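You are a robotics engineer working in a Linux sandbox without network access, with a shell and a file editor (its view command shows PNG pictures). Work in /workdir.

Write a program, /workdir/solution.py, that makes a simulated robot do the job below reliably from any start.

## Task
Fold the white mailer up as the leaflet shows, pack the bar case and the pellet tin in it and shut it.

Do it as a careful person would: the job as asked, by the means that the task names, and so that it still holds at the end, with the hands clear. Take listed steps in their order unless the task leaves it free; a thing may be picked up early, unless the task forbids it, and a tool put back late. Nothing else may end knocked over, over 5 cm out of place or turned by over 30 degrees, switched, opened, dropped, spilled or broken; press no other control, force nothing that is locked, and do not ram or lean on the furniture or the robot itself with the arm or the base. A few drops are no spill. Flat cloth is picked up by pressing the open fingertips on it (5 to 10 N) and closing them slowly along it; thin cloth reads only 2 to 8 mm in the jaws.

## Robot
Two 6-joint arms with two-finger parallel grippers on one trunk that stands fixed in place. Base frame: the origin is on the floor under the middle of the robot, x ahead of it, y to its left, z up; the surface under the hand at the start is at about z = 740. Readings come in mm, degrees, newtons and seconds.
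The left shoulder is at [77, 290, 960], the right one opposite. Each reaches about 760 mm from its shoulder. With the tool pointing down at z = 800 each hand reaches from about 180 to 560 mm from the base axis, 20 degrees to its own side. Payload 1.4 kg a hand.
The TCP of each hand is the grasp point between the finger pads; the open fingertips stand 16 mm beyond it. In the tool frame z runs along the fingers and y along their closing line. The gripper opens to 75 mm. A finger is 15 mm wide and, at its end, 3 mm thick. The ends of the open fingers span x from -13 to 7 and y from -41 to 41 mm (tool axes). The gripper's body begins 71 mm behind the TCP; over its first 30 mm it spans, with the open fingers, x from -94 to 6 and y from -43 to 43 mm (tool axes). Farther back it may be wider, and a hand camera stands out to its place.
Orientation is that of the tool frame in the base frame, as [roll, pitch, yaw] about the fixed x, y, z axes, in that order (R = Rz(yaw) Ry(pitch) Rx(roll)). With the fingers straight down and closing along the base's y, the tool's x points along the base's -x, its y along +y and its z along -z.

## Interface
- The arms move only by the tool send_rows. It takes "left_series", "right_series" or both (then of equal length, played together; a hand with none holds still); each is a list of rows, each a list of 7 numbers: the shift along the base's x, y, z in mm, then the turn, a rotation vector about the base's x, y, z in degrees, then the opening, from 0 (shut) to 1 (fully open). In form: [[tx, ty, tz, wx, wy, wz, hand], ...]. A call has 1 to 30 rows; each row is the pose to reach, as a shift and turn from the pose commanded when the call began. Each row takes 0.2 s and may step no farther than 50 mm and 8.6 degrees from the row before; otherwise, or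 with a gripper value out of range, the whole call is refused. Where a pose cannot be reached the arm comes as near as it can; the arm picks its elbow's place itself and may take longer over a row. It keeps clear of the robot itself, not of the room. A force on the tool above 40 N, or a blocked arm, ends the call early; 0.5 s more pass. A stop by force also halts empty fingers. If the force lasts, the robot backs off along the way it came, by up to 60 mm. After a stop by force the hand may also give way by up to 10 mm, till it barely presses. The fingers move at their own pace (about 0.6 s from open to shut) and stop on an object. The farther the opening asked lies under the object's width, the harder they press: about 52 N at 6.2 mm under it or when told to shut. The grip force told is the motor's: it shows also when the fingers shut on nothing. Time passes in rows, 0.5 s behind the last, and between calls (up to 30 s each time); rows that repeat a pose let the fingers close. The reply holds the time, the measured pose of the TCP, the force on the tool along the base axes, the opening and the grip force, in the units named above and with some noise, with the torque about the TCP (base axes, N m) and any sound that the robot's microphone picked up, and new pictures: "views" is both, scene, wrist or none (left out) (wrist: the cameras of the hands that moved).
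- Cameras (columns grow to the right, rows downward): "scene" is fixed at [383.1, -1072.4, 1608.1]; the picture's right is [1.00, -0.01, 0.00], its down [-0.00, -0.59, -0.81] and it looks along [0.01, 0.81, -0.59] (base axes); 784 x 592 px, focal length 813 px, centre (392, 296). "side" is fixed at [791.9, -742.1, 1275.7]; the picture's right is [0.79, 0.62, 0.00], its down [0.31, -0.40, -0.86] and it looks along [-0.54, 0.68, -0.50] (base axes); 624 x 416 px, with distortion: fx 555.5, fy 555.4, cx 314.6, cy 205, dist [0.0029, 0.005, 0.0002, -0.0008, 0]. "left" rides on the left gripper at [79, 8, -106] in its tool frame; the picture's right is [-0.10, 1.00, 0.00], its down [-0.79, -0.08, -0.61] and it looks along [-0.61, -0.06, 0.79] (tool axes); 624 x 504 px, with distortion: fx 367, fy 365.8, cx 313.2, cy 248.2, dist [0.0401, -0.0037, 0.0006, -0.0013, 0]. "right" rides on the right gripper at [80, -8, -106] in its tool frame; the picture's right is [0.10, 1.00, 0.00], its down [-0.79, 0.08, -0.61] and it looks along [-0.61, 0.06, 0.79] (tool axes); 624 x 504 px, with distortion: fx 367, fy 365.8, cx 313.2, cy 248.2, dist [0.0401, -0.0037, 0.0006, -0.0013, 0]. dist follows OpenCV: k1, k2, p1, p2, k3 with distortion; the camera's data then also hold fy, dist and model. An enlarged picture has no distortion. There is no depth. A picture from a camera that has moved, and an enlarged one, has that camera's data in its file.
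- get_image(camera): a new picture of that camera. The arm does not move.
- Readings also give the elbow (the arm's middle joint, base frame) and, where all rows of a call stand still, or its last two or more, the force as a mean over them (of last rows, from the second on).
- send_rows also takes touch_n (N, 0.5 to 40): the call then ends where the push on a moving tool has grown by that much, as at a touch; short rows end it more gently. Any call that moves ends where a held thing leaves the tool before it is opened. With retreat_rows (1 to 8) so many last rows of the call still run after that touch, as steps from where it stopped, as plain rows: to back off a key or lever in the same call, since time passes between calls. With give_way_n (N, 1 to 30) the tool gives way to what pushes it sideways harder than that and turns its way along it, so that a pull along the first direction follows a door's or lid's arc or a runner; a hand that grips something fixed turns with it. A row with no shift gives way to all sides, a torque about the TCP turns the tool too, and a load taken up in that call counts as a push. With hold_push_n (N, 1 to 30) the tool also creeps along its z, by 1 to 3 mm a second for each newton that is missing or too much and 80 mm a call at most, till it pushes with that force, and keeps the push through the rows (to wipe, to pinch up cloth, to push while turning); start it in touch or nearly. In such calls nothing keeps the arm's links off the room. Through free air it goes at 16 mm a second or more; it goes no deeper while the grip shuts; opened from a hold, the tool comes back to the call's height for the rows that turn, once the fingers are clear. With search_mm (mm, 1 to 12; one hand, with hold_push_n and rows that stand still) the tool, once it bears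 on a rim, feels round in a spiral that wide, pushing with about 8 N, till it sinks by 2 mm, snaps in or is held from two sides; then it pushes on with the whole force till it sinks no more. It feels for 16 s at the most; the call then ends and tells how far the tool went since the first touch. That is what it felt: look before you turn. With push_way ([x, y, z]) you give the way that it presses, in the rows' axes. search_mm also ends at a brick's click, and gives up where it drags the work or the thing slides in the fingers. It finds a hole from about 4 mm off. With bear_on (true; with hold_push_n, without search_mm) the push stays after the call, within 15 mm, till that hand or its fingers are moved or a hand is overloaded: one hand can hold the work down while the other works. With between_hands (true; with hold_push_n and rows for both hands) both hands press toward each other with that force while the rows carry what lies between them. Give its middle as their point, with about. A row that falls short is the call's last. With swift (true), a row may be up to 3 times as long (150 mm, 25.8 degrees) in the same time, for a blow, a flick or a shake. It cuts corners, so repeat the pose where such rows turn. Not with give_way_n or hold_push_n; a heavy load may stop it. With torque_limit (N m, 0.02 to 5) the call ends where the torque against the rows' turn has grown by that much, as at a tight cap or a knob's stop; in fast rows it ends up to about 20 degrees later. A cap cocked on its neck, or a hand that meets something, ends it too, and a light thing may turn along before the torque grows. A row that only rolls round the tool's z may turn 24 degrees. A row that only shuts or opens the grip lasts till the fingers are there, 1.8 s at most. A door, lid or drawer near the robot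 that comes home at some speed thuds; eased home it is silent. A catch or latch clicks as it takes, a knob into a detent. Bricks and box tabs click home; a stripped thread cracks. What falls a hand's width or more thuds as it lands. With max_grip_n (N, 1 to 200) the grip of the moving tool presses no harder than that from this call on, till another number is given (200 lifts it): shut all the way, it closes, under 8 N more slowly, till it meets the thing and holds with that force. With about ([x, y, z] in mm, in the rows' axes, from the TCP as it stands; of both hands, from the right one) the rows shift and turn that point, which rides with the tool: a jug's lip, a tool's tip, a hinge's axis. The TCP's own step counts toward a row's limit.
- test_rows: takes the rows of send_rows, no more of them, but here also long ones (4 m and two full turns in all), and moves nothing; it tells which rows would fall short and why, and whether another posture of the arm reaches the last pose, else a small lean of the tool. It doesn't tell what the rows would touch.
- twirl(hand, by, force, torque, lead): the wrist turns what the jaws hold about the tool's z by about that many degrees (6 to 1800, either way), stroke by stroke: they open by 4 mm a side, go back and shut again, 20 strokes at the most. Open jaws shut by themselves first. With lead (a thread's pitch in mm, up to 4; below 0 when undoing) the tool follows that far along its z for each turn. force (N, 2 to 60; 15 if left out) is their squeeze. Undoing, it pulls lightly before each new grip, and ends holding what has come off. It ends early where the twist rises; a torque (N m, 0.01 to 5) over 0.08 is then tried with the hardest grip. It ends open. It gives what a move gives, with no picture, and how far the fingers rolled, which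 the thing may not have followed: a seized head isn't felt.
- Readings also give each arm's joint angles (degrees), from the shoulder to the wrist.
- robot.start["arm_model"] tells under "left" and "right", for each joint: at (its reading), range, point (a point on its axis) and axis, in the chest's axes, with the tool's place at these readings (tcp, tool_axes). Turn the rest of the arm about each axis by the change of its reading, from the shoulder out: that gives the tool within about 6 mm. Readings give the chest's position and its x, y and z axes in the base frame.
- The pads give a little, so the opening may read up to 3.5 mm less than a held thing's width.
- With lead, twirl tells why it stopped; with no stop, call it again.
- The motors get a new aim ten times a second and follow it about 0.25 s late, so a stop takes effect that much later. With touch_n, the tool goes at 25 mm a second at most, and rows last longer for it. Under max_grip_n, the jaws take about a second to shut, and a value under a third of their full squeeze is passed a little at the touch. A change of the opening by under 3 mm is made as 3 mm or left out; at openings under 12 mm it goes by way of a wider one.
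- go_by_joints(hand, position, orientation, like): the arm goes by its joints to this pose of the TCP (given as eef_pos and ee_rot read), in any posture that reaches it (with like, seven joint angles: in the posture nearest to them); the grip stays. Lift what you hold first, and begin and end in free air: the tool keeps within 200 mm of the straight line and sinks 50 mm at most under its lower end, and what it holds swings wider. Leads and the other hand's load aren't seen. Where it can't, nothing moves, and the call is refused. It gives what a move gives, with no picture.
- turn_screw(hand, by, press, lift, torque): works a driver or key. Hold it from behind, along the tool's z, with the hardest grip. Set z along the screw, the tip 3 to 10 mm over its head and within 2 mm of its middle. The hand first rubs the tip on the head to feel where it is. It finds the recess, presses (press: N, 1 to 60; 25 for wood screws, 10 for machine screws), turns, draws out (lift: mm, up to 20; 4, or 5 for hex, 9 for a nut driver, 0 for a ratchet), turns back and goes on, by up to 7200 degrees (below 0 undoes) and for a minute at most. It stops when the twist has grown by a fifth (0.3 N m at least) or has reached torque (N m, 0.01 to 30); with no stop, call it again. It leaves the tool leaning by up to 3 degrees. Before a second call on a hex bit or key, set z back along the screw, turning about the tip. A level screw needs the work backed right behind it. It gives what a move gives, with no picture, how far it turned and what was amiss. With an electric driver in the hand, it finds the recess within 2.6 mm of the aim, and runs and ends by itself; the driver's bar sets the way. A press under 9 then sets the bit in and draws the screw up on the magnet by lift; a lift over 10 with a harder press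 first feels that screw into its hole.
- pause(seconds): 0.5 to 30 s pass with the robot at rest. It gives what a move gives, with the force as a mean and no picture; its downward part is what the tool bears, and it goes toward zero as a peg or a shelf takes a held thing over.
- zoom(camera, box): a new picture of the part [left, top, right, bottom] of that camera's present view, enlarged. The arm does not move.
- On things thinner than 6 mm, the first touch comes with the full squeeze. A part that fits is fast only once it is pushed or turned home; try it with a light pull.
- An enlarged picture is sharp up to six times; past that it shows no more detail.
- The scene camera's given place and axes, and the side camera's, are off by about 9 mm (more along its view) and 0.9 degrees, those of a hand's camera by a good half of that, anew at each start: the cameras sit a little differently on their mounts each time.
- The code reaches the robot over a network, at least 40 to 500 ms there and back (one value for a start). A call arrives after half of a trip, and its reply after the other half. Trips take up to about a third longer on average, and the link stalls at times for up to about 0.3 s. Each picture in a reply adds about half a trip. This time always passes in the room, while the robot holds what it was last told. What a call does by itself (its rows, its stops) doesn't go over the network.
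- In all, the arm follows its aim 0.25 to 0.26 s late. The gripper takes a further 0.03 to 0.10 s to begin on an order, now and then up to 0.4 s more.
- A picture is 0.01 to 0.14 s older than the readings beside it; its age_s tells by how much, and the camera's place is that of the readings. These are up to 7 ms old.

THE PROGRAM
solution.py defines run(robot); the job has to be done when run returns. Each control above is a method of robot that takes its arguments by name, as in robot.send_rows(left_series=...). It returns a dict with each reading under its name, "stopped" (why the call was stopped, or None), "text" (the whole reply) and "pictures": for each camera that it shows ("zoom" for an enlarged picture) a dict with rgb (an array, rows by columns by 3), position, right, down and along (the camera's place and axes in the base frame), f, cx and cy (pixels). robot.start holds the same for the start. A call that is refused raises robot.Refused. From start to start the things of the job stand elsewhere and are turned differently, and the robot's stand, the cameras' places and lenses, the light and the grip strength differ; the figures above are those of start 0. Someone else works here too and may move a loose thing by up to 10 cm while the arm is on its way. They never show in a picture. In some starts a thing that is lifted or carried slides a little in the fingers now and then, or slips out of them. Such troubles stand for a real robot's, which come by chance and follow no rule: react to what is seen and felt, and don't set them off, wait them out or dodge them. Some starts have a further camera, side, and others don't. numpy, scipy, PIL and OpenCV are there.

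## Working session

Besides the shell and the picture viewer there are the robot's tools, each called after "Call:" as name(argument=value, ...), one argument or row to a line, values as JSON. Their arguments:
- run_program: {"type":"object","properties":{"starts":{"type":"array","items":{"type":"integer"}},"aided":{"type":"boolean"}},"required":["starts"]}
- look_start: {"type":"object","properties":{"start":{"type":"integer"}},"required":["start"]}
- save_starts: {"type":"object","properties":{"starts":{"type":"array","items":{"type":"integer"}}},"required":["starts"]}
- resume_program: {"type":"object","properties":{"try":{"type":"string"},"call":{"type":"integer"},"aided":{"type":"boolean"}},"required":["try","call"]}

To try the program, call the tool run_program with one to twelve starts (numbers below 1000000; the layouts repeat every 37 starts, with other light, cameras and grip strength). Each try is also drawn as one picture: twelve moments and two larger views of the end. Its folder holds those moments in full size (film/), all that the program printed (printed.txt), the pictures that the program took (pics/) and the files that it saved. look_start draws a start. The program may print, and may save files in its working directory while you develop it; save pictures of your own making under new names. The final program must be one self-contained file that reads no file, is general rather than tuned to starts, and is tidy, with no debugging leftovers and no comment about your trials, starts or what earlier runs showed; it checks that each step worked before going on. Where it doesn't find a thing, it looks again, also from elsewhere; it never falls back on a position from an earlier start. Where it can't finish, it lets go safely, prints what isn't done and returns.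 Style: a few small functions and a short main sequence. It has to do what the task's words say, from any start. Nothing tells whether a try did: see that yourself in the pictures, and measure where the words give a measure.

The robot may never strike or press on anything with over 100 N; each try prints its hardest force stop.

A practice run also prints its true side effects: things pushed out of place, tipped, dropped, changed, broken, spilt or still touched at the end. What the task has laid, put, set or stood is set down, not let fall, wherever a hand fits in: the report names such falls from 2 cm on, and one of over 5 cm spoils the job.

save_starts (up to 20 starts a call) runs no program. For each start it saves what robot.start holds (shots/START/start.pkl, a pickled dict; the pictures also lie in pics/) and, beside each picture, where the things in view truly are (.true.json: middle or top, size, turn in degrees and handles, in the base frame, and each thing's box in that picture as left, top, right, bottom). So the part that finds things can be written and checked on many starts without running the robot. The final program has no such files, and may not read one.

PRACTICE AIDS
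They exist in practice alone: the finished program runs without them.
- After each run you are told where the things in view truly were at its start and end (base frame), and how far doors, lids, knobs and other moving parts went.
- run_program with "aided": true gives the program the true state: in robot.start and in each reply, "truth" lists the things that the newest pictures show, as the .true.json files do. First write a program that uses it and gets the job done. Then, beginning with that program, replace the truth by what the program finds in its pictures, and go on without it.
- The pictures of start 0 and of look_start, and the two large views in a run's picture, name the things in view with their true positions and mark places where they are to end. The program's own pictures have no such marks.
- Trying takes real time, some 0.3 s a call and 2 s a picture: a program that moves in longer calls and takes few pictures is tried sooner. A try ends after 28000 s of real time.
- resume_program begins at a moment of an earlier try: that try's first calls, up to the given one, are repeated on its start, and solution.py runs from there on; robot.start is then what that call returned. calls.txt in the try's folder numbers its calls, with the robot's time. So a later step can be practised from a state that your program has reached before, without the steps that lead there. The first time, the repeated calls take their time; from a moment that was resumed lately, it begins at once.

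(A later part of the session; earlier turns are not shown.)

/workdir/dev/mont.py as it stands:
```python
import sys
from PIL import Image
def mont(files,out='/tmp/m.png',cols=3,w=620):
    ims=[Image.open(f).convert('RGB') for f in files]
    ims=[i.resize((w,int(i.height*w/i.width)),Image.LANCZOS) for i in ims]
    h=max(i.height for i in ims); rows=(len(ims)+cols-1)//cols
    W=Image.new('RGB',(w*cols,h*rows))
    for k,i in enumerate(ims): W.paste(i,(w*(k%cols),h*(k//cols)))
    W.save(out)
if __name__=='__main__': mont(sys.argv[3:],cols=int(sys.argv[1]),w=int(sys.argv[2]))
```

Call:
run_program(
  starts=[29,13,24],
  aided=true,
)

```text
start 29: the program ran to its end; ended at 21 s after 15 calls; force stops 0; side effects: sample mailer is still touched; picture: runs/006_start29/film.png
truly, at the start (base frame, mm): white mailer middle [295.0, -10.0, 741.0], turned -87.0 degrees; bar case middle [456.0, 367.0, 748.0], turned 36.0 degrees; white mailer inside top [299.0, -9.0, 743.0], turned -87.0 degrees; pellet tin middle [430.0, -239.0, 748.0], turned 76.0 degrees; white mailer left outer wall middle [289.0, 119.0, 741.0], turned to -0.0 degrees (shut 90.0, open 0.0); white mailer left wall top middle [287.0, 153.0, 741.0], turned to 0.0 degrees (shut 90.0, open 0.0); white mailer left inner wall middle [286.0, 186.0, 741.0], turned to 0.0 degrees (shut 90.0, open 0.0); white mailer left back ear middle [372.0, 113.0, 741.0], turned to 0.0 degrees (shut 90.0, open 0.0); white mailer left front ear middle [206.0, 105.0, 741.0], turned to -0.0 degrees (shut 90.0, open 0.0); white mailer left lid wing middle [457.0, 107.0, 741.0], turned to 0.0 degrees (shut 90.0, open 0.0); white mailer back wall middle [379.0, -6.0, 741.0], turned to -0.0 degrees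 (shut 90.0, open 0.0); white mailer front wall middle [210.0, -13.0, 741.0], turned to 0.0 degrees (shut 90.0, open 0.0); white mailer right front ear middle [217.0, -132.0, 741.0], turned to -0.0 degrees (shut 90.0, open 0.0); white mailer right outer wall middle [300.0, -138.0, 741.0], turned to -0.0 degrees (shut 90.0, open 0.0); white mailer lid middle [462.0, -2.0, 741.0], turned to -0.0 degrees (shut 90.0, open 0.0); white mailer right wall top middle [302.0, -172.0, 741.0], turned to 0.0 degrees (shut 90.0, open 0.0)
truly, at the end (base frame, mm): white mailer middle [295.0, -12.0, 741.0], turned -89.0 degrees; bar case middle [456.0, 367.0, 748.0], turned 36.0 degrees; white mailer inside top [299.0, -12.0, 743.0], turned -89.0 degrees; pellet tin middle [430.0, -239.0, 748.0], turned 76.0 degrees; white mailer right inner wall middle [300.0, -208.0, 742.0], turned to 0.4 degrees (shut 90.0, open 0.0); white mailer right wall top middle [299.0, -175.0, 742.0], turned to 0.2 degrees (shut 90.0, open 0.0); white mailer left outer wall middle [292.0, 117.0, 742.0], turned to 0.0 degrees (shut 90.0, open 0.0); white mailer right outer wall middle [298.0, -141.0, 742.0], turned to 0.0 degrees (shut 90.0, open 0.0); white mailer back wall middle [380.0, -10.0, 741.0], turned to 0.0 degrees (shut 90.0, open 0.0); white mailer left back ear middle [375.0, 109.0, 742.0], turned to 0.0 degrees (shut 90.0, open 0.0); white mailer front wall middle [211.0, -14.0, 742.0], turned to 0.0 degrees (shut 90.0, open 0.0); white mailer left wall top middle [291.0, 151.0, 742.0], turned to -0.0 degrees (shut 90.0, open 0.0); white mailer left front ear middle [209.0, 104.0, 742.0], turned to 0.0 degrees (shut 90.0, open 0.0); white mailer right back ear middle [381.0, -129.0, 742.0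], turned to 0.0 degrees (shut 90.0, open 0.0); white mailer right front ear middle [215.0, -133.0, 742.0], turned to -0.0 degrees (shut 90.0, open 0.0); white mailer left inner wall middle [290.0, 184.0, 742.0], turned to -0.0 degrees (shut 90.0, open 0.0)
truly, parts that move: white mailer left outer wall turns from 90 (shut) to 0 (open) degrees: -0 at the start, -0 to -0 on the way, 0 at the end; white mailer left wall top turns from 90 (shut) to 0 (open) degrees: 0 at the start, 0 to 0 on the way, -0 at the end; white mailer left inner wall turns from 90 (shut) to 0 (open) degrees: 0 at the start, 0 to 0 on the way, -0 at the end; white mailer left back ear turns from 90 (shut) to 0 (open) degrees: 0 at the start, 0 to 0 on the way, 0 at the end; white mailer left front ear turns from 90 (shut) to 0 (open) degrees: -0 at the start, -0 to -0 on the way, 0 at the end; white mailer left lid wing turns from 90 (shut) to 0 (open) degrees: 0 at the start, 0 to 0 on the way, 0 at the end; white mailer back wall turns from 90 (shut) to 0 (open) degrees: -0 at the start, -0 to -0 on the way, 0 at the end; white mailer front wall turns from 90 (shut) to 0 (open) degrees: 0 at the start, 0 to 0 on the way, 0 at the end
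left t=3 p=[296.6  34.4 754.4] dp=[ 4.1 -3.8 14.7] dR=[-1.7 -0.2 -0.1] F=[-0.6  3.6  6.2] w=0.0 q=[ 32.2  34.1 128.2  -2.6  63.8  39.9] -0.6000000000000227
down rt=9 {} [296.0, -14.0, 741.0] -87.0 0 
     right t=3 p=[ 308.1 -247.9  755.4] dp=[ 0.6 -0.2  4.4] dR=[-0.2 -0.1 -0. ] F=[-1.  -0.1  4.9] w=0.0 q=[ 10.7  27.4 128.4  24.2  90.2   7.7]
pushed rt=17 {} [296.0, -15.0, 741.0] -87.0 0 
     right t=5 p=[ 306.8 -243.6  755.5] dp=[  0.5 -18.9   0.6] dR=[-4.4 -0.4  0.5] F=[ 0.6 -5.4  0.6] w=0.0 q=[ 13.9  27.7 127.8  25.1  94.3  10.4]
lifted rt=26 {'right outer wall': 1.9, 'right wall top': 3.8, 'right inner wall': 3.7} [295.0, -13.0, 741.0] -88.0 0 
     right t=7 p=[ 302.8 -240.4  768.6] dp=[ -3.2 -20.7  -1.8] dR=[-4.9  0.5  0.4] F=[ 0.4 -3.9  0.2] w=0.0 q=[ 14.9  25.8 126.9  29.   94.7  11.6]
lifted3 rt=38 {} [295.0, -12.0, 741.0] -89.0 0 
     right t=10 p=[ 303.3 -152.2  791.3] dp=[ 1.  -2.4  0.3] dR=[-0.4 -0.4  0.1] F=[-0.6 -0.1  0.5] w=0.0 q=[ 27.9  25.5 119.5  34.7  90.5  24.8]
lifted4 rt=45 {} [295.0, -12.0, 741.0] -89.0 0 
     right t=12 p=[ 301.1 -111.9  796.3] dp=[ 0.9 -2.   0.3] dR=[-0.3 -0.3  0.1] F=[-1.4 -0.4  0. ] w=0.0 q=[ 33.9  28.1 113.9  37.8  90.4  30.8]
back rt=50 {} [295.0, -12.0, 741.0] -89.0 0 
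     right t=13 p=[ 305.2 -209.8  794.7] dp=[-0.3 -0.1 -1.3] dR=[-0.7  0.1  0. ] F=[ 1.   0.5 -0.4] w=0.0 q=[ 18.1  21.9 124.2  34.1  90.6  15. ]
over rt=60 {} [295.0, -12.0, 741.0] -89.0 0 
     right t=16 p=[299.4 -71.8 796.5] dp=[ 1.3 -1.9  0.5] dR=[-0.1 -0.3  0.2] F=[-0.2 -0.8 -0.6] w=0.0 q=[ 39.3  31.9 107.5  40.3  90.3  36.1]
back rt=68 {} [295.0, -12.0, 741.0] -89.0 0 
     right t=18 p=[ 304.9 -209.5  795.8] dp=[-0.6  0.2 -0.2] dR=[-0.6  0.1  0. ] F=[-0.3  0.4 -0.4] w=0.0 q=[ 18.1  21.7 124.2  34.4  90.6  15.1]
later rt=76 {} [295.0, -12.0, 741.0] -89.0 0 
     right t=21 p=[ 304.8 -209.6  795.7] dp=[-0.7  0.1 -0.3] dR=[-0.6  0.2  0. ] F=[ 0.3  1.1 -0.1] w=0.0 q=[ 18.1  21.7 124.2  34.4  90.6  15.1]

start 13: the program ran to its end; ended at 24 s after 15 calls; force stops 0; side effects: sample mailer is still touched; picture: runs/006_start13/film.png
truly, at the start (base frame, mm): white mailer middle [324.0, 10.0, 741.0], turned -97.0 degrees; bar case middle [430.0, 322.0, 748.0], turned -153.0 degrees; white mailer inside top [328.0, 10.0, 743.0], turned -97.0 degrees; pellet tin middle [478.0, -222.0, 748.0], turned -60.0 degrees; white mailer right front ear middle [226.0, -97.0, 741.0], turned to -0.0 degrees (shut 90.0, open 0.0); white mailer right outer wall middle [308.0, -118.0, 741.0], turned to -0.0 degrees (shut 90.0, open 0.0); white mailer right wall top middle [304.0, -151.0, 741.0], turned to 0.0 degrees (shut 90.0, open 0.0); white mailer front wall middle [240.0, 21.0, 741.0], turned to 0.0 degrees (shut 90.0, open 0.0); white mailer right inner wall middle [299.0, -184.0, 741.0], turned to 0.0 degrees (shut 90.0, open 0.0); white mailer right back ear middle [391.0, -118.0, 741.0], turned to 0.0 degrees (shut 90.0, open 0.0);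 white mailer back wall middle [408.0, 0.0, 741.0], turned to -0.0 degrees (shut 90.0, open 0.0); white mailer left front ear middle [256.0, 138.0, 741.0], turned to -0.0 degrees (shut 90.0, open 0.0); white mailer right lid wing middle [477.0, -119.0, 741.0], turned to 0.0 degrees (shut 90.0, open 0.0); white mailer left outer wall middle [339.0, 138.0, 741.0], turned to -0.0 degrees (shut 90.0, open 0.0); white mailer lid middle [490.0, -10.0, 741.0], turned to -0.0 degrees (shut 90.0, open 0.0); white mailer left back ear middle [421.0, 118.0, 741.0], turned to 0.0 degrees (shut 90.0, open 0.0)
truly, at the end (base frame, mm): white mailer middle [324.0, 8.0, 741.0], turned -98.0 degrees; bar case middle [430.0, 322.0, 748.0], turned -153.0 degrees; white mailer inside top [328.0, 8.0, 743.0], turned -98.0 degrees; pellet tin middle [478.0, -222.0, 748.0], turned -60.0 degrees; white mailer right inner wall middle [298.0, -186.0, 742.0], turned to 0.1 degrees (shut 90.0, open 0.0); white mailer right wall top middle [303.0, -153.0, 742.0], turned to 0.0 degrees (shut 90.0, open 0.0); white mailer left outer wall middle [342.0, 136.0, 742.0], turned to 0.0 degrees (shut 90.0, open 0.0); white mailer right outer wall middle [307.0, -120.0, 741.0], turned to -0.0 degrees (shut 90.0, open 0.0); white mailer back wall middle [408.0, -3.0, 741.0], turned to -0.0 degrees (shut 90.0, open 0.0); white mailer front wall middle [241.0, 20.0, 742.0], turned to 0.0 degrees (shut 90.0, open 0.0); white mailer left back ear middle [423.0, 115.0, 742.0], turned to 0.0 degrees (shut 90.0, open 0.0); white mailer left front ear middle [258.0, 137.0, 742.0], turned to 0.0 degrees (shut 90.0, open 0.0); white mailer left wall top middle [346.0, 170.0, 742.0], turned to -0.0 degrees (shut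 90.0, open 0.0); white mailer right back ear middle [391.0, -120.0, 742.0], turned to 0.0 degrees (shut 90.0, open 0.0); white mailer right front ear middle [226.0, -98.0, 742.0], turned to -0.0 degrees (shut 90.0, open 0.0); white mailer left inner wall middle [351.0, 203.0, 742.0], turned to -0.0 degrees (shut 90.0, open 0.0)
truly, parts that move: white mailer right front ear turns from 90 (shut) to 0 (open) degrees: -0 at the start, -0 to -0 on the way, -0 at the end; white mailer right outer wall turns from 90 (shut) to 0 (open) degrees: -0 at the start, -0 to 2 on the way, -0 at the end; white mailer right wall top turns from 90 (shut) to 0 (open) degrees: 0 at the start, 0 to 1.5 on the way, 0 at the end; white mailer front wall turns from 90 (shut) to 0 (open) degrees: 0 at the start, 0 to 0 on the way, 0 at the end; white mailer right inner wall turns from 90 (shut) to 0 (open) degrees: 0 at the start, 0 to 1.3 on the way, 0.1 at the end; white mailer right back ear turns from 90 (shut) to 0 (open) degrees: 0 at the start, 0 to 0 on the way, 0 at the end; white mailer back wall turns from 90 (shut) to 0 (open) degrees: -0 at the start, -0 to -0 on the way, -0 at the end; white mailer left front ear turns from 90 (shut) to 0 (open) degrees: -0 at the start, -0 to -0 on the way, 0 at the end
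left t=5 p=[331.8  54.5 756.1] dp=[ 1.9 -3.4 16.4] dR=[-1.8 -0.3 -0. ] F=[-2.   3.2  7.3] w=0.0 q=[ 26.4  39.4 115.1  13.   59.6  22.7] 0.27477943646158565
down rt=12 {} [324.0, 6.0, 741.0] -97.0 0 
     right t=5 p=[ 295.6 -231.1  755.6] dp=[ 1.2 -0.3  5.3] dR=[-0.  -0.4 -0.1] F=[ 0.2 -2.7  9.5] w=0.0 q=[  3.4  24.6 136.   15.8  73.7  11. ]
pushed rt=19 {} [324.0, 6.0, 741.0] -97.0 0 
     right t=7 p=[ 294.2 -220.6  755.5] dp=[ -3.  -12.6   0.4] dR=[-2.6  0.2 -0.1] F=[ 0.1 -6.   7.6] w=0.0 q=[  7.   24.5 135.4  16.5  76.3  14.6]
lifted rt=28 {'right outer wall': 2.0, 'right wall top': 1.5, 'right inner wall': 1.3} [324.0, 6.0, 741.0] -97.0 0 
     right t=8 p=[ 294.4 -219.9  763.7] dp=[ -3.4 -16.9  -6.9] dR=[-3.9  0.2  0.1] F=[-0.1 -4.2 -0.5] w=0.0 q=[  8.   22.7 134.9  18.7  77.8  15.3]
lifted3 rt=42 {} [324.0, 9.0, 741.0] -98.0 0 
     right t=12 p=[ 305.6 -136.   791.6] dp=[-0.8 -2.5  1.3] dR=[-0.4 -0.7 -0.1] F=[-1.3 -0.6 -0.1] w=0.0 q=[ 21.7  21.4 128.3  21.6  76.   29.7]
lifted4 rt=49 {} [324.0, 9.0, 741.0] -98.0 0 
     right t=14 p=[310.9 -93.9 796.6] dp=[-0.4 -0.1  1.3] dR=[ 0.3 -0.1  0. ] F=[-2.2 -0.8 -0.1] w=0.0 q=[ 27.8  24.3 122.4  23.2  76.2  36. ]
back rt=56 {} [324.0, 9.0, 741.0] -98.0 0 
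     right t=16 p=[ 300.4 -190.7  793.5] dp=[ 1.3  2.4 -1.8] dR=[-0.2 -0.2 -0. ] F=[ 0.6  1.2 -1.4] w=0.0 q=[ 11.6  18.4 132.1  23.8  74.5  19.4]
over rt=66 {} [324.0, 8.0, 741.0] -98.0 0 
     right t=18 p=[315.9 -55.1 797. ] dp=[-0.2 -1.   1.7] dR=[ 0.4 -0.2  0. ] F=[-1.2 -0.6  0. ] w=0.0 q=[ 33.1  28.1 116.4  24.3  77.1  41.3]
back rt=76 {} [324.0, 8.0, 741.0] -98.0 0 
     right t=21 p=[ 299.6 -191.4  793.9] dp=[ 0.5  1.7 -1.4] dR=[-0.2 -0.2 -0.1] F=[ 0.3  0.6 -0.2] w=0.0 q=[ 11.5  18.2 132.3  23.9  74.4  19.3]
later rt=84 {} [324.0, 8.0, 741.0] -98.0 0 
     right t=24 p=[ 299.5 -191.6  793.8] dp=[ 0.4  1.5 -1.5] dR=[-0.2 -0.2 -0.1] F=[-0.3  0.5  0. ] w=0.0 q=[ 11.4  18.2 132.3  23.9  74.5  19.3]

start 24: the program ran to its end; ended at 21 s after 15 calls; force stops 0; side effects: sample mailer is still touched; picture: runs/006_start24/film.png
truly, at the start (base frame, mm): white mailer middle [345.0, -67.0, 741.0], turned -90.0 degrees; bar case middle [478.0, 192.0, 748.0], turned -89.0 degrees; white mailer inside top [349.0, -66.0, 743.0], turned -90.0 degrees; pellet tin middle [399.0, -358.0, 748.0], turned -109.0 degrees; white mailer left front ear middle [261.0, 51.0, 741.0], turned to -0.0 degrees (shut 90.0, open 0.0); white mailer right inner wall middle [347.0, -263.0, 741.0], turned to 0.0 degrees (shut 90.0, open 0.0); white mailer right wall top middle [346.0, -229.0, 741.0], turned to 0.0 degrees (shut 90.0, open 0.0); white mailer right outer wall middle [346.0, -196.0, 741.0], turned to -0.0 degrees (shut 90.0, open 0.0); white mailer left outer wall middle [344.0, 62.0, 741.0], turned to -0.0 degrees (shut 90.0, open 0.0); white mailer left wall top middle [344.0, 96.0, 741.0], turned to 0.0 degrees (shut 90.0, open 0.0); white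 mailer right back ear middle [429.0, -185.0, 741.0], turned to 0.0 degrees (shut 90.0, open 0.0); white mailer left inner wall middle [343.0, 130.0, 741.0], turned to 0.0 degrees (shut 90.0, open 0.0); white mailer front wall middle [261.0, -67.0, 741.0], turned to 0.0 degrees (shut 90.0, open 0.0); white mailer right front ear middle [263.0, -186.0, 741.0], turned to -0.0 degrees (shut 90.0, open 0.0); white mailer right lid wing middle [514.0, -175.0, 741.0], turned to 0.0 degrees (shut 90.0, open 0.0); white mailer left back ear middle [427.0, 53.0, 741.0], turned to 0.0 degrees (shut 90.0, open 0.0)
truly, at the end (base frame, mm): white mailer middle [347.0, -70.0, 741.0], turned -89.0 degrees; bar case middle [478.0, 192.0, 748.0], turned -89.0 degrees; white mailer inside top [351.0, -70.0, 743.0], turned -89.0 degrees; pellet tin middle [399.0, -358.0, 748.0], turned -109.0 degrees; white mailer right inner wall middle [348.0, -266.0, 742.0], turned to -0.0 degrees (shut 90.0, open 0.0); white mailer right wall top middle [348.0, -233.0, 742.0], turned to 0.0 degrees (shut 90.0, open 0.0); white mailer left outer wall middle [345.0, 59.0, 741.0], turned to 0.0 degrees (shut 90.0, open 0.0); white mailer right outer wall middle [348.0, -199.0, 742.0], turned to 0.0 degrees (shut 90.0, open 0.0); white mailer back wall middle [431.0, -70.0, 741.0], turned to 0.0 degrees (shut 90.0, open 0.0); white mailer left back ear middle [429.0, 49.0, 742.0], turned to 0.0 degrees (shut 90.0, open 0.0); white mailer front wall middle [262.0, -71.0, 742.0], turned to 0.0 degrees (shut 90.0, open 0.0); white mailer left wall top middle [345.0, 93.0, 741.0], turned to -0.0 degrees (shut 90.0, open 0.0); white mailer left front ear middle [262.0, 48.0, 742.0], turned to 0.0 degrees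 (shut 90.0, open 0.0); white mailer right front ear middle [265.0, -190.0, 742.0], turned to -0.0 degrees (shut 90.0, open 0.0); white mailer right back ear middle [431.0, -188.0, 742.0], turned to 0.0 degrees (shut 90.0, open 0.0); white mailer left inner wall middle [345.0, 126.0, 741.0], turned to -0.0 degrees (shut 90.0, open 0.0)
truly, parts that move: white mailer left front ear turns from 90 (shut) to 0 (open) degrees: -0 at the start, -0 to -0 on the way, 0 at the end; white mailer right inner wall turns from 90 (shut) to 0 (open) degrees: 0 at the start, 0 to 0 on the way, -0 at the end; white mailer right wall top turns from 90 (shut) to 0 (open) degrees: 0 at the start, 0 to 0 on the way, 0 at the end; white mailer right outer wall turns from 90 (shut) to 0 (open) degrees: -0 at the start, -0 to -0 on the way, 0 at the end; white mailer left outer wall turns from 90 (shut) to 0 (open) degrees: -0 at the start, -0 to -0 on the way, 0 at the end; white mailer left wall top turns from 90 (shut) to 0 (open) degrees: 0 at the start, 0 to 0 on the way, -0 at the end; white mailer right back ear turns from 90 (shut) to 0 (open) degrees: 0 at the start, 0 to 0 on the way, 0 at the end; white mailer left inner wall turns from 90 (shut) to 0 (open) degrees: 0 at the start, 0 to 0 on the way, -0 at the end
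left t=3 p=[347.2 -24.9 760.2] dp=[ 2.2 -6.1 20.5] dR=[-1.8 -0.1 -0.4] F=[0.2 3.7 8.9] w=0.0 q=[ 35.3  44.2 105.1  10.4  63.6  39.7] 1.6801131885993073
down rt=8 {} [347.0, -70.0, 741.0] -89.0 0 
     right t=3 p=[ 346.4 -314.   755.4] dp=[ 1.4 -0.8  6.7] dR=[-0.2 -0.3 -0.2] F=[-1.3 -1.3  4.4] w=0.0 q=[-16.8  40.2 112.6  36.6  60.5 -19.1]
pushed rt=16 {} [347.0, -70.0, 741.0] -89.0 0 
     right t=5 p=[ 347.8 -302.4  755.9] dp=[  2.8 -12.2   1. ] dR=[-1.7 -0.7 -0.3] F=[-0.5 -4.5  4.9] w=0.0 q=[-14.3  38.6 114.5  33.9  61.5 -15.9]
lifted rt=24 {} [347.0, -70.0, 741.0] -89.0 0 
     right t=7 p=[ 344.8 -287.8  767.7] dp=[-0.2 -2.6 -2.7] dR=[-0.6 -0.   0.1] F=[ 0.4 -0.9 -0.5] w=0.0 q=[-12.3  36.5 115.2  35.4  60.4 -14.3]
lifted3 rt=35 {} [347.0, -70.0, 741.0] -89.0 0 
     right t=10 p=[ 345.1 -217.1  787.1] dp=[ 0.1 -1.9 -1.6] dR=[-0.3  0.1  0. ] F=[ 0.4 -1.  -0.4] w=0.0 q=[ -0.4  30.9 119.2  30.2  59.3  -0.4]
lifted4 rt=43 {} [347.0, -70.0, 741.0] -89.0 0 
     right t=12 p=[ 344.7 -175.7  792.9] dp=[-0.3 -0.5 -0.8] dR=[ 0.1  0.2 -0. ] F=[-0.5  0.2  1.3] w=0.0 q=[  6.7  29.5 120.   26.6  59.1   7.8]
back rt=49 {} [347.0, -70.0, 741.0] -89.0 0 
     right t=13 p=[ 344.4 -274.   794.4] dp=[-0.6  1.2  0.7] dR=[ 0.  -0.2 -0.1] F=[-0.2 -0.6 -0.4] w=0.0 q=[-10.3  31.6 115.9  38.4  59.5 -11.9]
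over rt=59 {} [347.0, -70.0, 741.0] -89.0 0 
     right t=16 p=[ 343.8 -136.1  793.7] dp=[-1.2 -0.9 -0. ] dR=[ 0.2  0.2 -0.1] F=[ 0.8 -0.6  0. ] w=0.0 q=[ 13.3  29.7 119.7  22.7  59.8  15.6]
back rt=67 {} [347.0, -70.0, 741.0] -89.0 0 
     right t=18 p=[ 344.7 -274.7  793.8] dp=[-0.3  0.5  0.1] dR=[-0.1 -0.2 -0.1] F=[-2.   0.7  0.3] w=0.0 q=[-10.4  31.7 115.7  38.5  59.6 -11.9]
later rt=76 {} [347.0, -70.0, 741.0] -89.0 0 
     right t=21 p=[ 344.9 -274.8  793.9] dp=[-0.1  0.4  0.2] dR=[-0.1 -0.3 -0.2] F=[-0.6  0.   0.4] w=0.0 q=[-10.4  31.7 115.7  38.4  59.6 -11.9]
```

```bash
cd /workdir; for d in $(ls -d runs/* | tail -3); do echo $d; cut -c1-200 $d/printed.txt; done; python3 dev/mont.py 5 420 $(for d in $(ls -d runs/* | tail -3); do ls $d/pics/*.png | tail -n +5 | head -5; done)
```

```text
runs/006_start13
left t=5 p=[331.8  54.5 756.1] dp=[ 1.9 -3.4 16.4] dR=[-1.8 -0.3 -0. ] F=[-2.   3.2  7.3] w=0.0 q=[ 26.4  39.4 115.1  13.   59.6  22.7] 0.27477943646158565
down rt=12 {} [324.0, 6.0, 741.0] -97.0 0 
     right t=5 p=[ 295.6 -231.1  755.6] dp=[ 1.2 -0.3  5.3] dR=[-0.  -0.4 -0.1] F=[ 0.2 -2.7  9.5] w=0.0 q=[  3.4  24.6 136.   15.8  73.7  11. ]
pushed rt=19 {} [324.0, 6.0, 741.0] -97.0 0 
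     right t=7 p=[ 294.2 -220.6  755.5] dp=[ -3.  -12.6   0.4] dR=[-2.6  0.2 -0.1] F=[ 0.1 -6.   7.6] w=0.0 q=[  7.   24.5 135.4  16.5  76.3  14.6]
lifted rt=28 {'right outer wall': 2.0, 'right wall top': 1.5, 'right inner wall': 1.3} [324.0, 6.0, 741.0] -97.0 0 
     right t=8 p=[ 294.4 -219.9  763.7] dp=[ -3.4 -16.9  -6.9] dR=[-3.9  0.2  0.1] F=[-0.1 -4.2 -0.5] w=0.0 q=[  8.   22.7 134.9  18.7  77.8  15.3]
lifted3 rt=42 {} [324.0, 9.0, 741.0] -98.0 0 
     right t=12 p=[ 305.6 -136.   791.6] dp=[-0.8 -2.5  1.3] dR=[-0.4 -0.7 -0.1] F=[-1.3 -0.6 -0.1] w=0.0 q=[ 21.7  21.4 128.3  21.6  76.   29.7]
lifted4 rt=49 {} [324.0, 9.0, 741.0] -98.0 0 
     right t=14 p=[310.9 -93.9 796.6] dp=[-0.4 -0.1  1.3] dR=[ 0.3 -0.1  0. ] F=[-2.2 -0.8 -0.1] w=0.0 q=[ 27.8  24.3 122.4  23.2  76.2  36. ]
back rt=56 {} [324.0, 9.0, 741.0] -98.0 0 
     right t=16 p=[ 300.4 -190.7  793.5] dp=[ 1.3  2.4 -1.8] dR=[-0.2 -0.2 -0. ] F=[ 0.6  1.2 -1.4] w=0.0 q=[ 11.6  18.4 132.1  23.8  74.5  19.4]
over rt=66 {} [324.0, 8.0, 741.0] -98.0 0 
     right t=18 p=[315.9 -55.1 797. ] dp=[-0.2 -1.   1.7] dR=[ 0.4 -0.2  0. ] F=[-1.2 -0.6  0. ] w=0.0 q=[ 33.1  28.1 116.4  24.3  77.1  41.3]
back rt=76 {} [324.0, 8.0, 741.0] -98.0 0 
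     right t=21 p=[ 299.6 -191.4  793.9] dp=[ 0.5  1.7 -1.4] dR=[-0.2 -0.2 -0.1] F=[ 0.3  0.6 -0.2] w=0.0 q=[ 11.5  18.2 132.3  23.9  74.4  19.3]
later rt=84 {} [324.0, 8.0, 741.0] -98.0 0 
     right t=24 p=[ 299.5 -191.6  793.8] dp=[ 0.4  1.5 -1.5] dR=[-0.2 -0.2 -0.1] F=[-0.3  0.5  0. ] w=0.0 q=[ 11.4  18.2 132.3  23.9  74.5  19.3]
runs/006_start24
left t=3 p=[347.2 -24.9 760.2] dp=[ 2.2 -6.1 20.5] dR=[-1.8 -0.1 -0.4] F=[0.2 3.7 8.9] w=0.0 q=[ 35.3  44.2 105.1  10.4  63.6  39.7] 1.6801131885993073
down rt=8 {} [347.0, -70.0, 741.0] -89.0 0 
     right t=3 p=[ 346.4 -314.   755.4] dp=[ 1.4 -0.8  6.7] dR=[-0.2 -0.3 -0.2] F=[-1.3 -1.3  4.4] w=0.0 q=[-16.8  40.2 112.6  36.6  60.5 -19.1]
pushed rt=16 {} [347.0, -70.0, 741.0] -89.0 0 
     right t=5 p=[ 347.8 -302.4  755.9] dp=[  2.8 -12.2   1. ] dR=[-1.7 -0.7 -0.3] F=[-0.5 -4.5  4.9] w=0.0 q=[-14.3  38.6 114.5  33.9  61.5 -15.9]
lifted rt=24 {} [347.0, -70.0, 741.0] -89.0 0 
     right t=7 p=[ 344.8 -287.8  767.7] dp=[-0.2 -2.6 -2.7] dR=[-0.6 -0.   0.1] F=[ 0.4 -0.9 -0.5] w=0.0 q=[-12.3  36.5 115.2  35.4  60.4 -14.3]
lifted3 rt=35 {} [347.0, -70.0, 741.0] -89.0 0 
     right t=10 p=[ 345.1 -217.1  787.1] dp=[ 0.1 -1.9 -1.6] dR=[-0.3  0.1  0. ] F=[ 0.4 -1.  -0.4] w=0.0 q=[ -0.4  30.9 119.2  30.2  59.3  -0.4]
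lifted4 rt=43 {} [347.0, -70.0, 741.0] -89.0 0 
     right t=12 p=[ 344.7 -175.7  792.9] dp=[-0.3 -0.5 -0.8] dR=[ 0.1  0.2 -0. ] F=[-0.5  0.2  1.3] w=0.0 q=[  6.7  29.5 120.   26.6  59.1   7.8]
back rt=49 {} [347.0, -70.0, 741.0] -89.0 0 
     right t=13 p=[ 344.4 -274.   794.4] dp=[-0.6  1.2  0.7] dR=[ 0.  -0.2 -0.1] F=[-0.2 -0.6 -0.4] w=0.0 q=[-10.3  31.6 115.9  38.4  59.5 -11.9]
over rt=59 {} [347.0, -70.0, 741.0] -89.0 0 
     right t=16 p=[ 343.8 -136.1  793.7] dp=[-1.2 -0.9 -0. ] dR=[ 0.2  0.2 -0.1] F=[ 0.8 -0.6  0. ] w=0.0 q=[ 13.3  29.7 119.7  22.7  59.8  15.6]
back rt=67 {} [347.0, -70.0, 741.0] -89.0 0 
     right t=18 p=[ 344.7 -274.7  793.8] dp=[-0.3  0.5  0.1] dR=[-0.1 -0.2 -0.1] F=[-2.   0.7  0.3] w=0.0 q=[-10.4  31.7 115.7  38.5  59.6 -11.9]
later rt=76 {} [347.0, -70.0, 741.0] -89.0 0 
     right t=21 p=[ 344.9 -274.8  793.9] dp=[-0.1  0.4  0.2] dR=[-0.1 -0.3 -0.2] F=[-0.6  0.   0.4] w=0.0 q=[-10.4  31.7 115.7  38.4  59.6 -11.9]
runs/006_start29
left t=3 p=[296.6  34.4 754.4] dp=[ 4.1 -3.8 14.7] dR=[-1.7 -0.2 -0.1] F=[-0.6  3.6  6.2] w=0.0 q=[ 32.2  34.1 128.2  -2.6  63.8  39.9] -0.6000000000000227
down rt=9 {} [296.0, -14.0, 741.0] -87.0 0 
     right t=3 p=[ 308.1 -247.9  755.4] dp=[ 0.6 -0.2  4.4] dR=[-0.2 -0.1 -0. ] F=[-1.  -0.1  4.9] w=0.0 q=[ 10.7  27.4 128.4  24.2  90.2   7.7]
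pushed rt=17 {} [296.0, -15.0, 741.0] -87.0 0 
     right t=5 p=[ 306.8 -243.6  755.5] dp=[  0.5 -18.9   0.6] dR=[-4.4 -0.4  0.5] F=[ 0.6 -5.4  0.6] w=0.0 q=[ 13.9  27.7 127.8  25.1  94.3  10.4]
lifted rt=26 {'right outer wall': 1.9, 'right wall top': 3.8, 'right inner wall': 3.7} [295.0, -13.0, 741.0] -88.0 0 
     right t=7 p=[ 302.8 -240.4  768.6] dp=[ -3.2 -20.7  -1.8] dR=[-4.9  0.5  0.4] F=[ 0.4 -3.9  0.2] w=0.0 q=[ 14.9  25.8 126.9  29.   94.7  11.6]
lifted3 rt=38 {} [295.0, -12.0, 741.0] -89.0 0 
     right t=10 p=[ 303.3 -152.2  791.3] dp=[ 1.  -2.4  0.3] dR=[-0.4 -0.4  0.1] F=[-0.6 -0.1  0.5] w=0.0 q=[ 27.9  25.5 119.5  34.7  90.5  24.8]
lifted4 rt=45 {} [295.0, -12.0, 741.0] -89.0 0 
     right t=12 p=[ 301.1 -111.9  796.3] dp=[ 0.9 -2.   0.3] dR=[-0.3 -0.3  0.1] F=[-1.4 -0.4  0. ] w=0.0 q=[ 33.9  28.1 113.9  37.8  90.4  30.8]
back rt=50 {} [295.0, -12.0, 741.0] -89.0 0 
     right t=13 p=[ 305.2 -209.8  794.7] dp=[-0.3 -0.1 -1.3] dR=[-0.7  0.1  0. ] F=[ 1.   0.5 -0.4] w=0.0 q=[ 18.1  21.9 124.2  34.1  90.6  15. ]
over rt=60 {} [295.0, -12.0, 741.0] -89.0 0 
     right t=16 p=[299.4 -71.8 796.5] dp=[ 1.3 -1.9  0.5] dR=[-0.1 -0.3  0.2] F=[-0.2 -0.8 -0.6] w=0.0 q=[ 39.3  31.9 107.5  40.3  90.3  36.1]
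back rt=68 {} [295.0, -12.0, 741.0] -89.0 0 
     right t=18 p=[ 304.9 -209.5  795.8] dp=[-0.6  0.2 -0.2] dR=[-0.6  0.1  0. ] F=[-0.3  0.4 -0.4] w=0.0 q=[ 18.1  21.7 124.2  34.4  90.6  15.1]
later rt=76 {} [295.0, -12.0, 741.0] -89.0 0 
     right t=21 p=[ 304.8 -209.6  795.7] dp=[-0.7  0.1 -0.3] dR=[-0.6  0.2  0. ] F=[ 0.3  1.1 -0.1] w=0.0 q=[ 18.1  21.7 124.2  34.4  90.6  15.1]
```

View /tmp/m.png

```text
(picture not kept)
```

```bash
cd /workdir; ls runs runs/006_start29; cat > dev/kin.py <<'E'
import numpy as np, pickle
from scipy.spatial.transform import Rotation as Rot
IDX=[0,1,3,4,5,6]
class Kin:
    def __init__(s,model,chest=(0,0,960)):
        s.at=np.array(model['at'])[IDX]; s.rng=np.array(model['range'])[IDX]
        s.pt=np.array(model['point'])[IDX]+chest; s.ax=np.array(model['axis'])[IDX]; s.ax/=np.linalg.norm(s.ax,axis=1)[:,None]
        s.tcp=np.array(model['tcp'])+chest; s.R0=np.array(model['tool_axes']).T
    def fk(s,q,full=False):
        R=np.eye(3); t=np.zeros(3); pts=[];axs=[];Ts=[]
        for i in range(6):
            pts.append(R@s.pt[i]+t); axs.append(R@s.ax[i])
            Q=Rot.from_rotvec(s.ax[i]*np.radians(q[i]-s.at[i])).as_matrix()
            t=t+R@(s.pt[i]-Q@s.pt[i]); R=R@Q; Ts.append((R,t))
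        p=R@s.tcp+t; Rt=R@s.R0
        if not full: return p,Rt
        pts=np.array(pts);axs=np.array(axs)
        J=np.vstack([np.cross(axs,p-pts).T,axs.T])
        return p,Rt,J,pts,axs
    def ik(s,p,R,q):
        q=np.array(q,float)
        for _ in range(40):
            pp,RR,J,_,_=s.fk(q,True)
            e=np.r_[p-pp,200*Rot.from_matrix(R@RR.T).as_rotvec()]; J=J.copy(); J[3:]*=200
            if np.linalg.norm(e)<0.01: break
            dq=np.degrees(np.linalg.solve(J.T@J+np.eye(6)*4,J.T@e)); q=np.clip(q+dq*min(1,25/abs(dq).max()),s.rng[:,0],s.rng[:,1])
        return q,np.linalg.norm(e)
E
python3 - <<'E'
import sys; sys.path.insert(0,'dev')
from kin import *
np.set_printoptions(precision=2,suppress=True,linewidth=200)
for s in (29,13,24):
    L=pickle.load(open(f'runs/006_start{s}/log.pkl','rb'))
    st=L[0][2]
    if s==29:
        print([ (n,'truth' in r,round(t-L[0][3])) for n,k,r,t in L])
        for h in ('left','right'):
            K=Kin(st['arm_model'][h]); p,R,J,pts,axs=K.fk(np.array([0,0,90,0,90,0.]),True); print(h,p,R.round(3).tolist(),'\n',pts.tolist(),'\n',axs.round(3).tolist())
    for h in ('left','right'):
        K=Kin(st['arm_model'][h])
        p=np.array(st[h+'_eef_pos']);R=Rot.from_euler('xyz',st[h+'_ee_rot'],degrees=True).as_matrix()
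        for i,(n,k,r,t) in enumerate(L):
            if n!='send_rows': continue
            if h+'_series' in k:
                row=np.array(k[h+'_series'][-1]); p=p+row[:3]; R=Rot.from_rotvec(np.radians(row[3:6])).as_matrix()@R
            elif i>4: continue
            q=np.array(r[h+'_joint angles'])[IDX]; qc,e=K.ik(p,R,q); pp,RR,J,_,_=K.fk(q,True); J[:3]/=1000
            tau=J.T@np.r_[r[h+'_ft_force'],r[h+'_torque']]
            if i<5: print(s,h[0],i,'dq',q-qc,'tau',tau,'fkerr',pp-r[h+'_eef_pos'])
E
```

```text
runs:
003_start4
004_start0
005_start29
006_start13
006_start24
006_start29

runs/006_start29:
calls.txt
film
film.png
log.pkl
pics
printed.txt
solution.py
[('start', True, 0), ('send_rows', True, 5), ('send_rows', True, 9), ('send_rows', True, 17), ('send_rows', True, 25), ('get_image', True, 26), ('zoom', True, 28), ('send_rows', True, 38), ('send_rows', True, 43), ('get_image', True, 45), ('send_rows', True, 50), ('send_rows', True, 59), ('get_image', True, 60), ('send_rows', True, 67), ('get_image', True, 68), ('pause', True, 76)]
left [ 565.28  299.96 1239.96] [[0.0, -0.0, 1.0], [0.0, 1.0, 0.0], [-1.0, 0.0, 0.0]] 
 [[60.0, 300.0, 919.1], [79.99699977145734, 300.0003746137253, 960.0], [80.04550253778774, 299.9767635177751, 1224.0084223845856], [324.99086495650783, 299.9755677517856, 1283.9782433625744], [398.9499205570528, 299.95975408475516, 1323.452638159752], [434.2922578260527, 299.9986494665902, 1284.0015585355704]] 
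 [[0.0, 0.0, -1.0], [0.0, 1.0, 0.0], [0.0, 1.0, -0.0], [0.0, 1.0, -0.0], [-0.0, 0.0, 1.0], [-1.0, -0.0, -0.0]]
right [ 565.24 -299.97 1240.02] [[0.0, -0.0, 1.0], [-0.0, 1.0, 0.0], [-1.0, -0.0, -0.0]] 
 [[60.0, -300.0, 919.1], [80.03219359817672, -299.9650765813849, 960.0], [79.9654224194922, -299.98601468906935, 1224.0152554365093], [324.97168615906264, -299.9900132447781, 1283.971161837694], [399.0195894474966, -299.93479881644805, 1323.5125954226523], [434.2861508460969, -299.9702724104428, 1284.0267955859656]] 
 [[0.0, 0.0, 1.0], [0.0, 1.0, 0.0], [0.0, 1.0, 0.0], [0.0, 1.0, 0.0], [-0.0, 0.0, -1.0], [1.0, 0.0, -0.0]]
29 l 1 dq [-0.21 -0.35 -0.53  0.54  0.43 -0.18] tau [-0.26 -0.1  -0.06  0.01  0.08  0.01] fkerr [-0.09  0.    0.23]
29 l 2 dq [-0.41 -2.19 -0.29  1.44 -1.47  0.02] tau [-0.69 -1.53 -0.08  0.21 -0.27 -0.01] fkerr [-0.61  0.21 -0.28]
29 l 3 dq [-0.41 -2.09 -0.29  1.14 -1.67  0.02] tau [-0.52 -1.98 -0.33  0.15 -0.41  0.05] fkerr [-0.24 -0.02  0.  ]
29 l 4 dq [-0.61 -2.09 -0.29  1.24 -1.77  0.02] tau [-0.66 -1.63 -0.44  0.03 -0.3   0.05] fkerr [0.1  0.23 0.09]
29 r 1 dq [ 0.29 -0.3  -0.35  0.35  0.19  0.19] tau [ 0.09 -0.05 -0.11 -0.04 -0.07  0.04] fkerr [0.44 0.19 0.1 ]
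29 r 2 dq [ 0.09 -0.78 -0.18  0.96  0.19  0.09] tau [ 0.02 -0.94 -0.11  0.45 -0.02  0.01] fkerr [-0.46  0.14 -0.16]
29 r 3 dq [-1.07 -0.32  0.37  0.55  4.3  -1.57] tau [-1.36 -0.03  0.22  0.17  0.94 -0.25] fkerr [-0.02  0.03  0.27]
29 r 4 dq [-1.    0.42  0.38  0.9   4.7  -1.29] tau [-0.97  0.07  0.24  0.16  0.73 -0.17] fkerr [ 0.36  0.17 -0.14]
13 l 1 dq [-0.15 -0.13  0.16  0.07  0.38 -0.2 ] tau [-0.16 -0.2  -0.41 -0.2   0.05  0.02] fkerr [-0.01  0.69 -0.44]
13 l 2 dq [-0.25 -2.5   0.15  1.24 -1.42  0.1 ] tau [-0.4  -1.74  0.14  0.67 -0.46  0.09] fkerr [ 0.32  0.12 -0.05]
13 l 3 dq [-0.25 -2.5   0.15  1.14 -1.62  0.1 ] tau [-0.54 -2.07 -0.17  0.54 -0.45  0.03] fkerr [ 0.38 -0.34  0.4 ]
13 l 4 dq [-0.25 -2.4   0.15  1.14 -1.62  0.1 ] tau [-0.71 -2.17 -0.33  0.47 -0.46  0.06] fkerr [ 0.16 -0.18 -0.18]
13 r 1 dq [ 0.15 -0.64  0.29 -0.14  0.21  0.31] tau [-0.01 -0.04  0.    0.04 -0.05  0.05] fkerr [-0.18  0.2  -0.31]
13 r 2 dq [-0.05 -1.28  0.08  0.71  0.11  0.11] tau [-0.64 -2.09 -1.06  0.26 -0.07 -0.  ] fkerr [ 0.01 -0.04 -0.25]
13 r 3 dq [-1.11 -0.85  0.45  1.26  2.41 -1.14] tau [-1.34 -1.6  -0.61  0.32  0.58 -0.25] fkerr [ 0.03 -0.07  0.1 ]
13 r 4 dq [-1.1   0.4   0.76 -0.1   3.83 -1.47] tau [-0.96  0.22  0.34  0.12  0.73 -0.21] fkerr [ 0.22 -0.14 -0.15]
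24 l 1 dq [ 0.37 -0.54 -0.12  0.4   0.62  0.02] tau [-0.19  0.04  0.22  0.19  0.08  0.02] fkerr [-0.33  0.28 -0.25]
24 l 2 dq [-0.03 -2.45 -0.55  1.84 -1.58  0.12] tau [-1.15 -3.15 -1.13  0.08 -0.43  0.1 ] fkerr [-0.07  0.14 -0.06]
24 l 3 dq [-0.03 -2.45 -0.55  1.84 -1.68  0.12] tau [-0.46 -2.19 -0.43  0.29 -0.45  0.07] fkerr [-0.36 -0.02  0.  ]
24 l 4 dq [-0.03 -2.45 -0.55  1.74 -1.68  0.12] tau [-0.48 -2.12 -0.8   0.02 -0.38  0.07] fkerr [-0.06 -0.23 -0.02]
24 r 1 dq [ 0.31 -0.65  0.07 -0.21  0.23  0.5 ] tau [ 0.14 -0.08 -0.07  0.07 -0.17  0.07] fkerr [-0.44  0.1   0.14]
24 r 2 dq [-0.09 -1.2   0.05  0.76  0.03  0.2 ] tau [-0.4  -1.01 -0.09  0.48 -0.04  0.03] fkerr [-0.37  0.07 -0.27]
24 r 3 dq [-1.33 -0.47 -0.5   0.3   1.6  -0.86] tau [-1.28 -1.39 -0.71  0.22  0.38 -0.08] fkerr [ 0.04 -0.03 -0.  ]
24 r 4 dq [-0.16  0.28 -0.03 -0.34  0.6  -0.21] tau [-0.25  0.02 -0.18 -0.16  0.17 -0.05] fkerr [0.36 0.   0.25]
```

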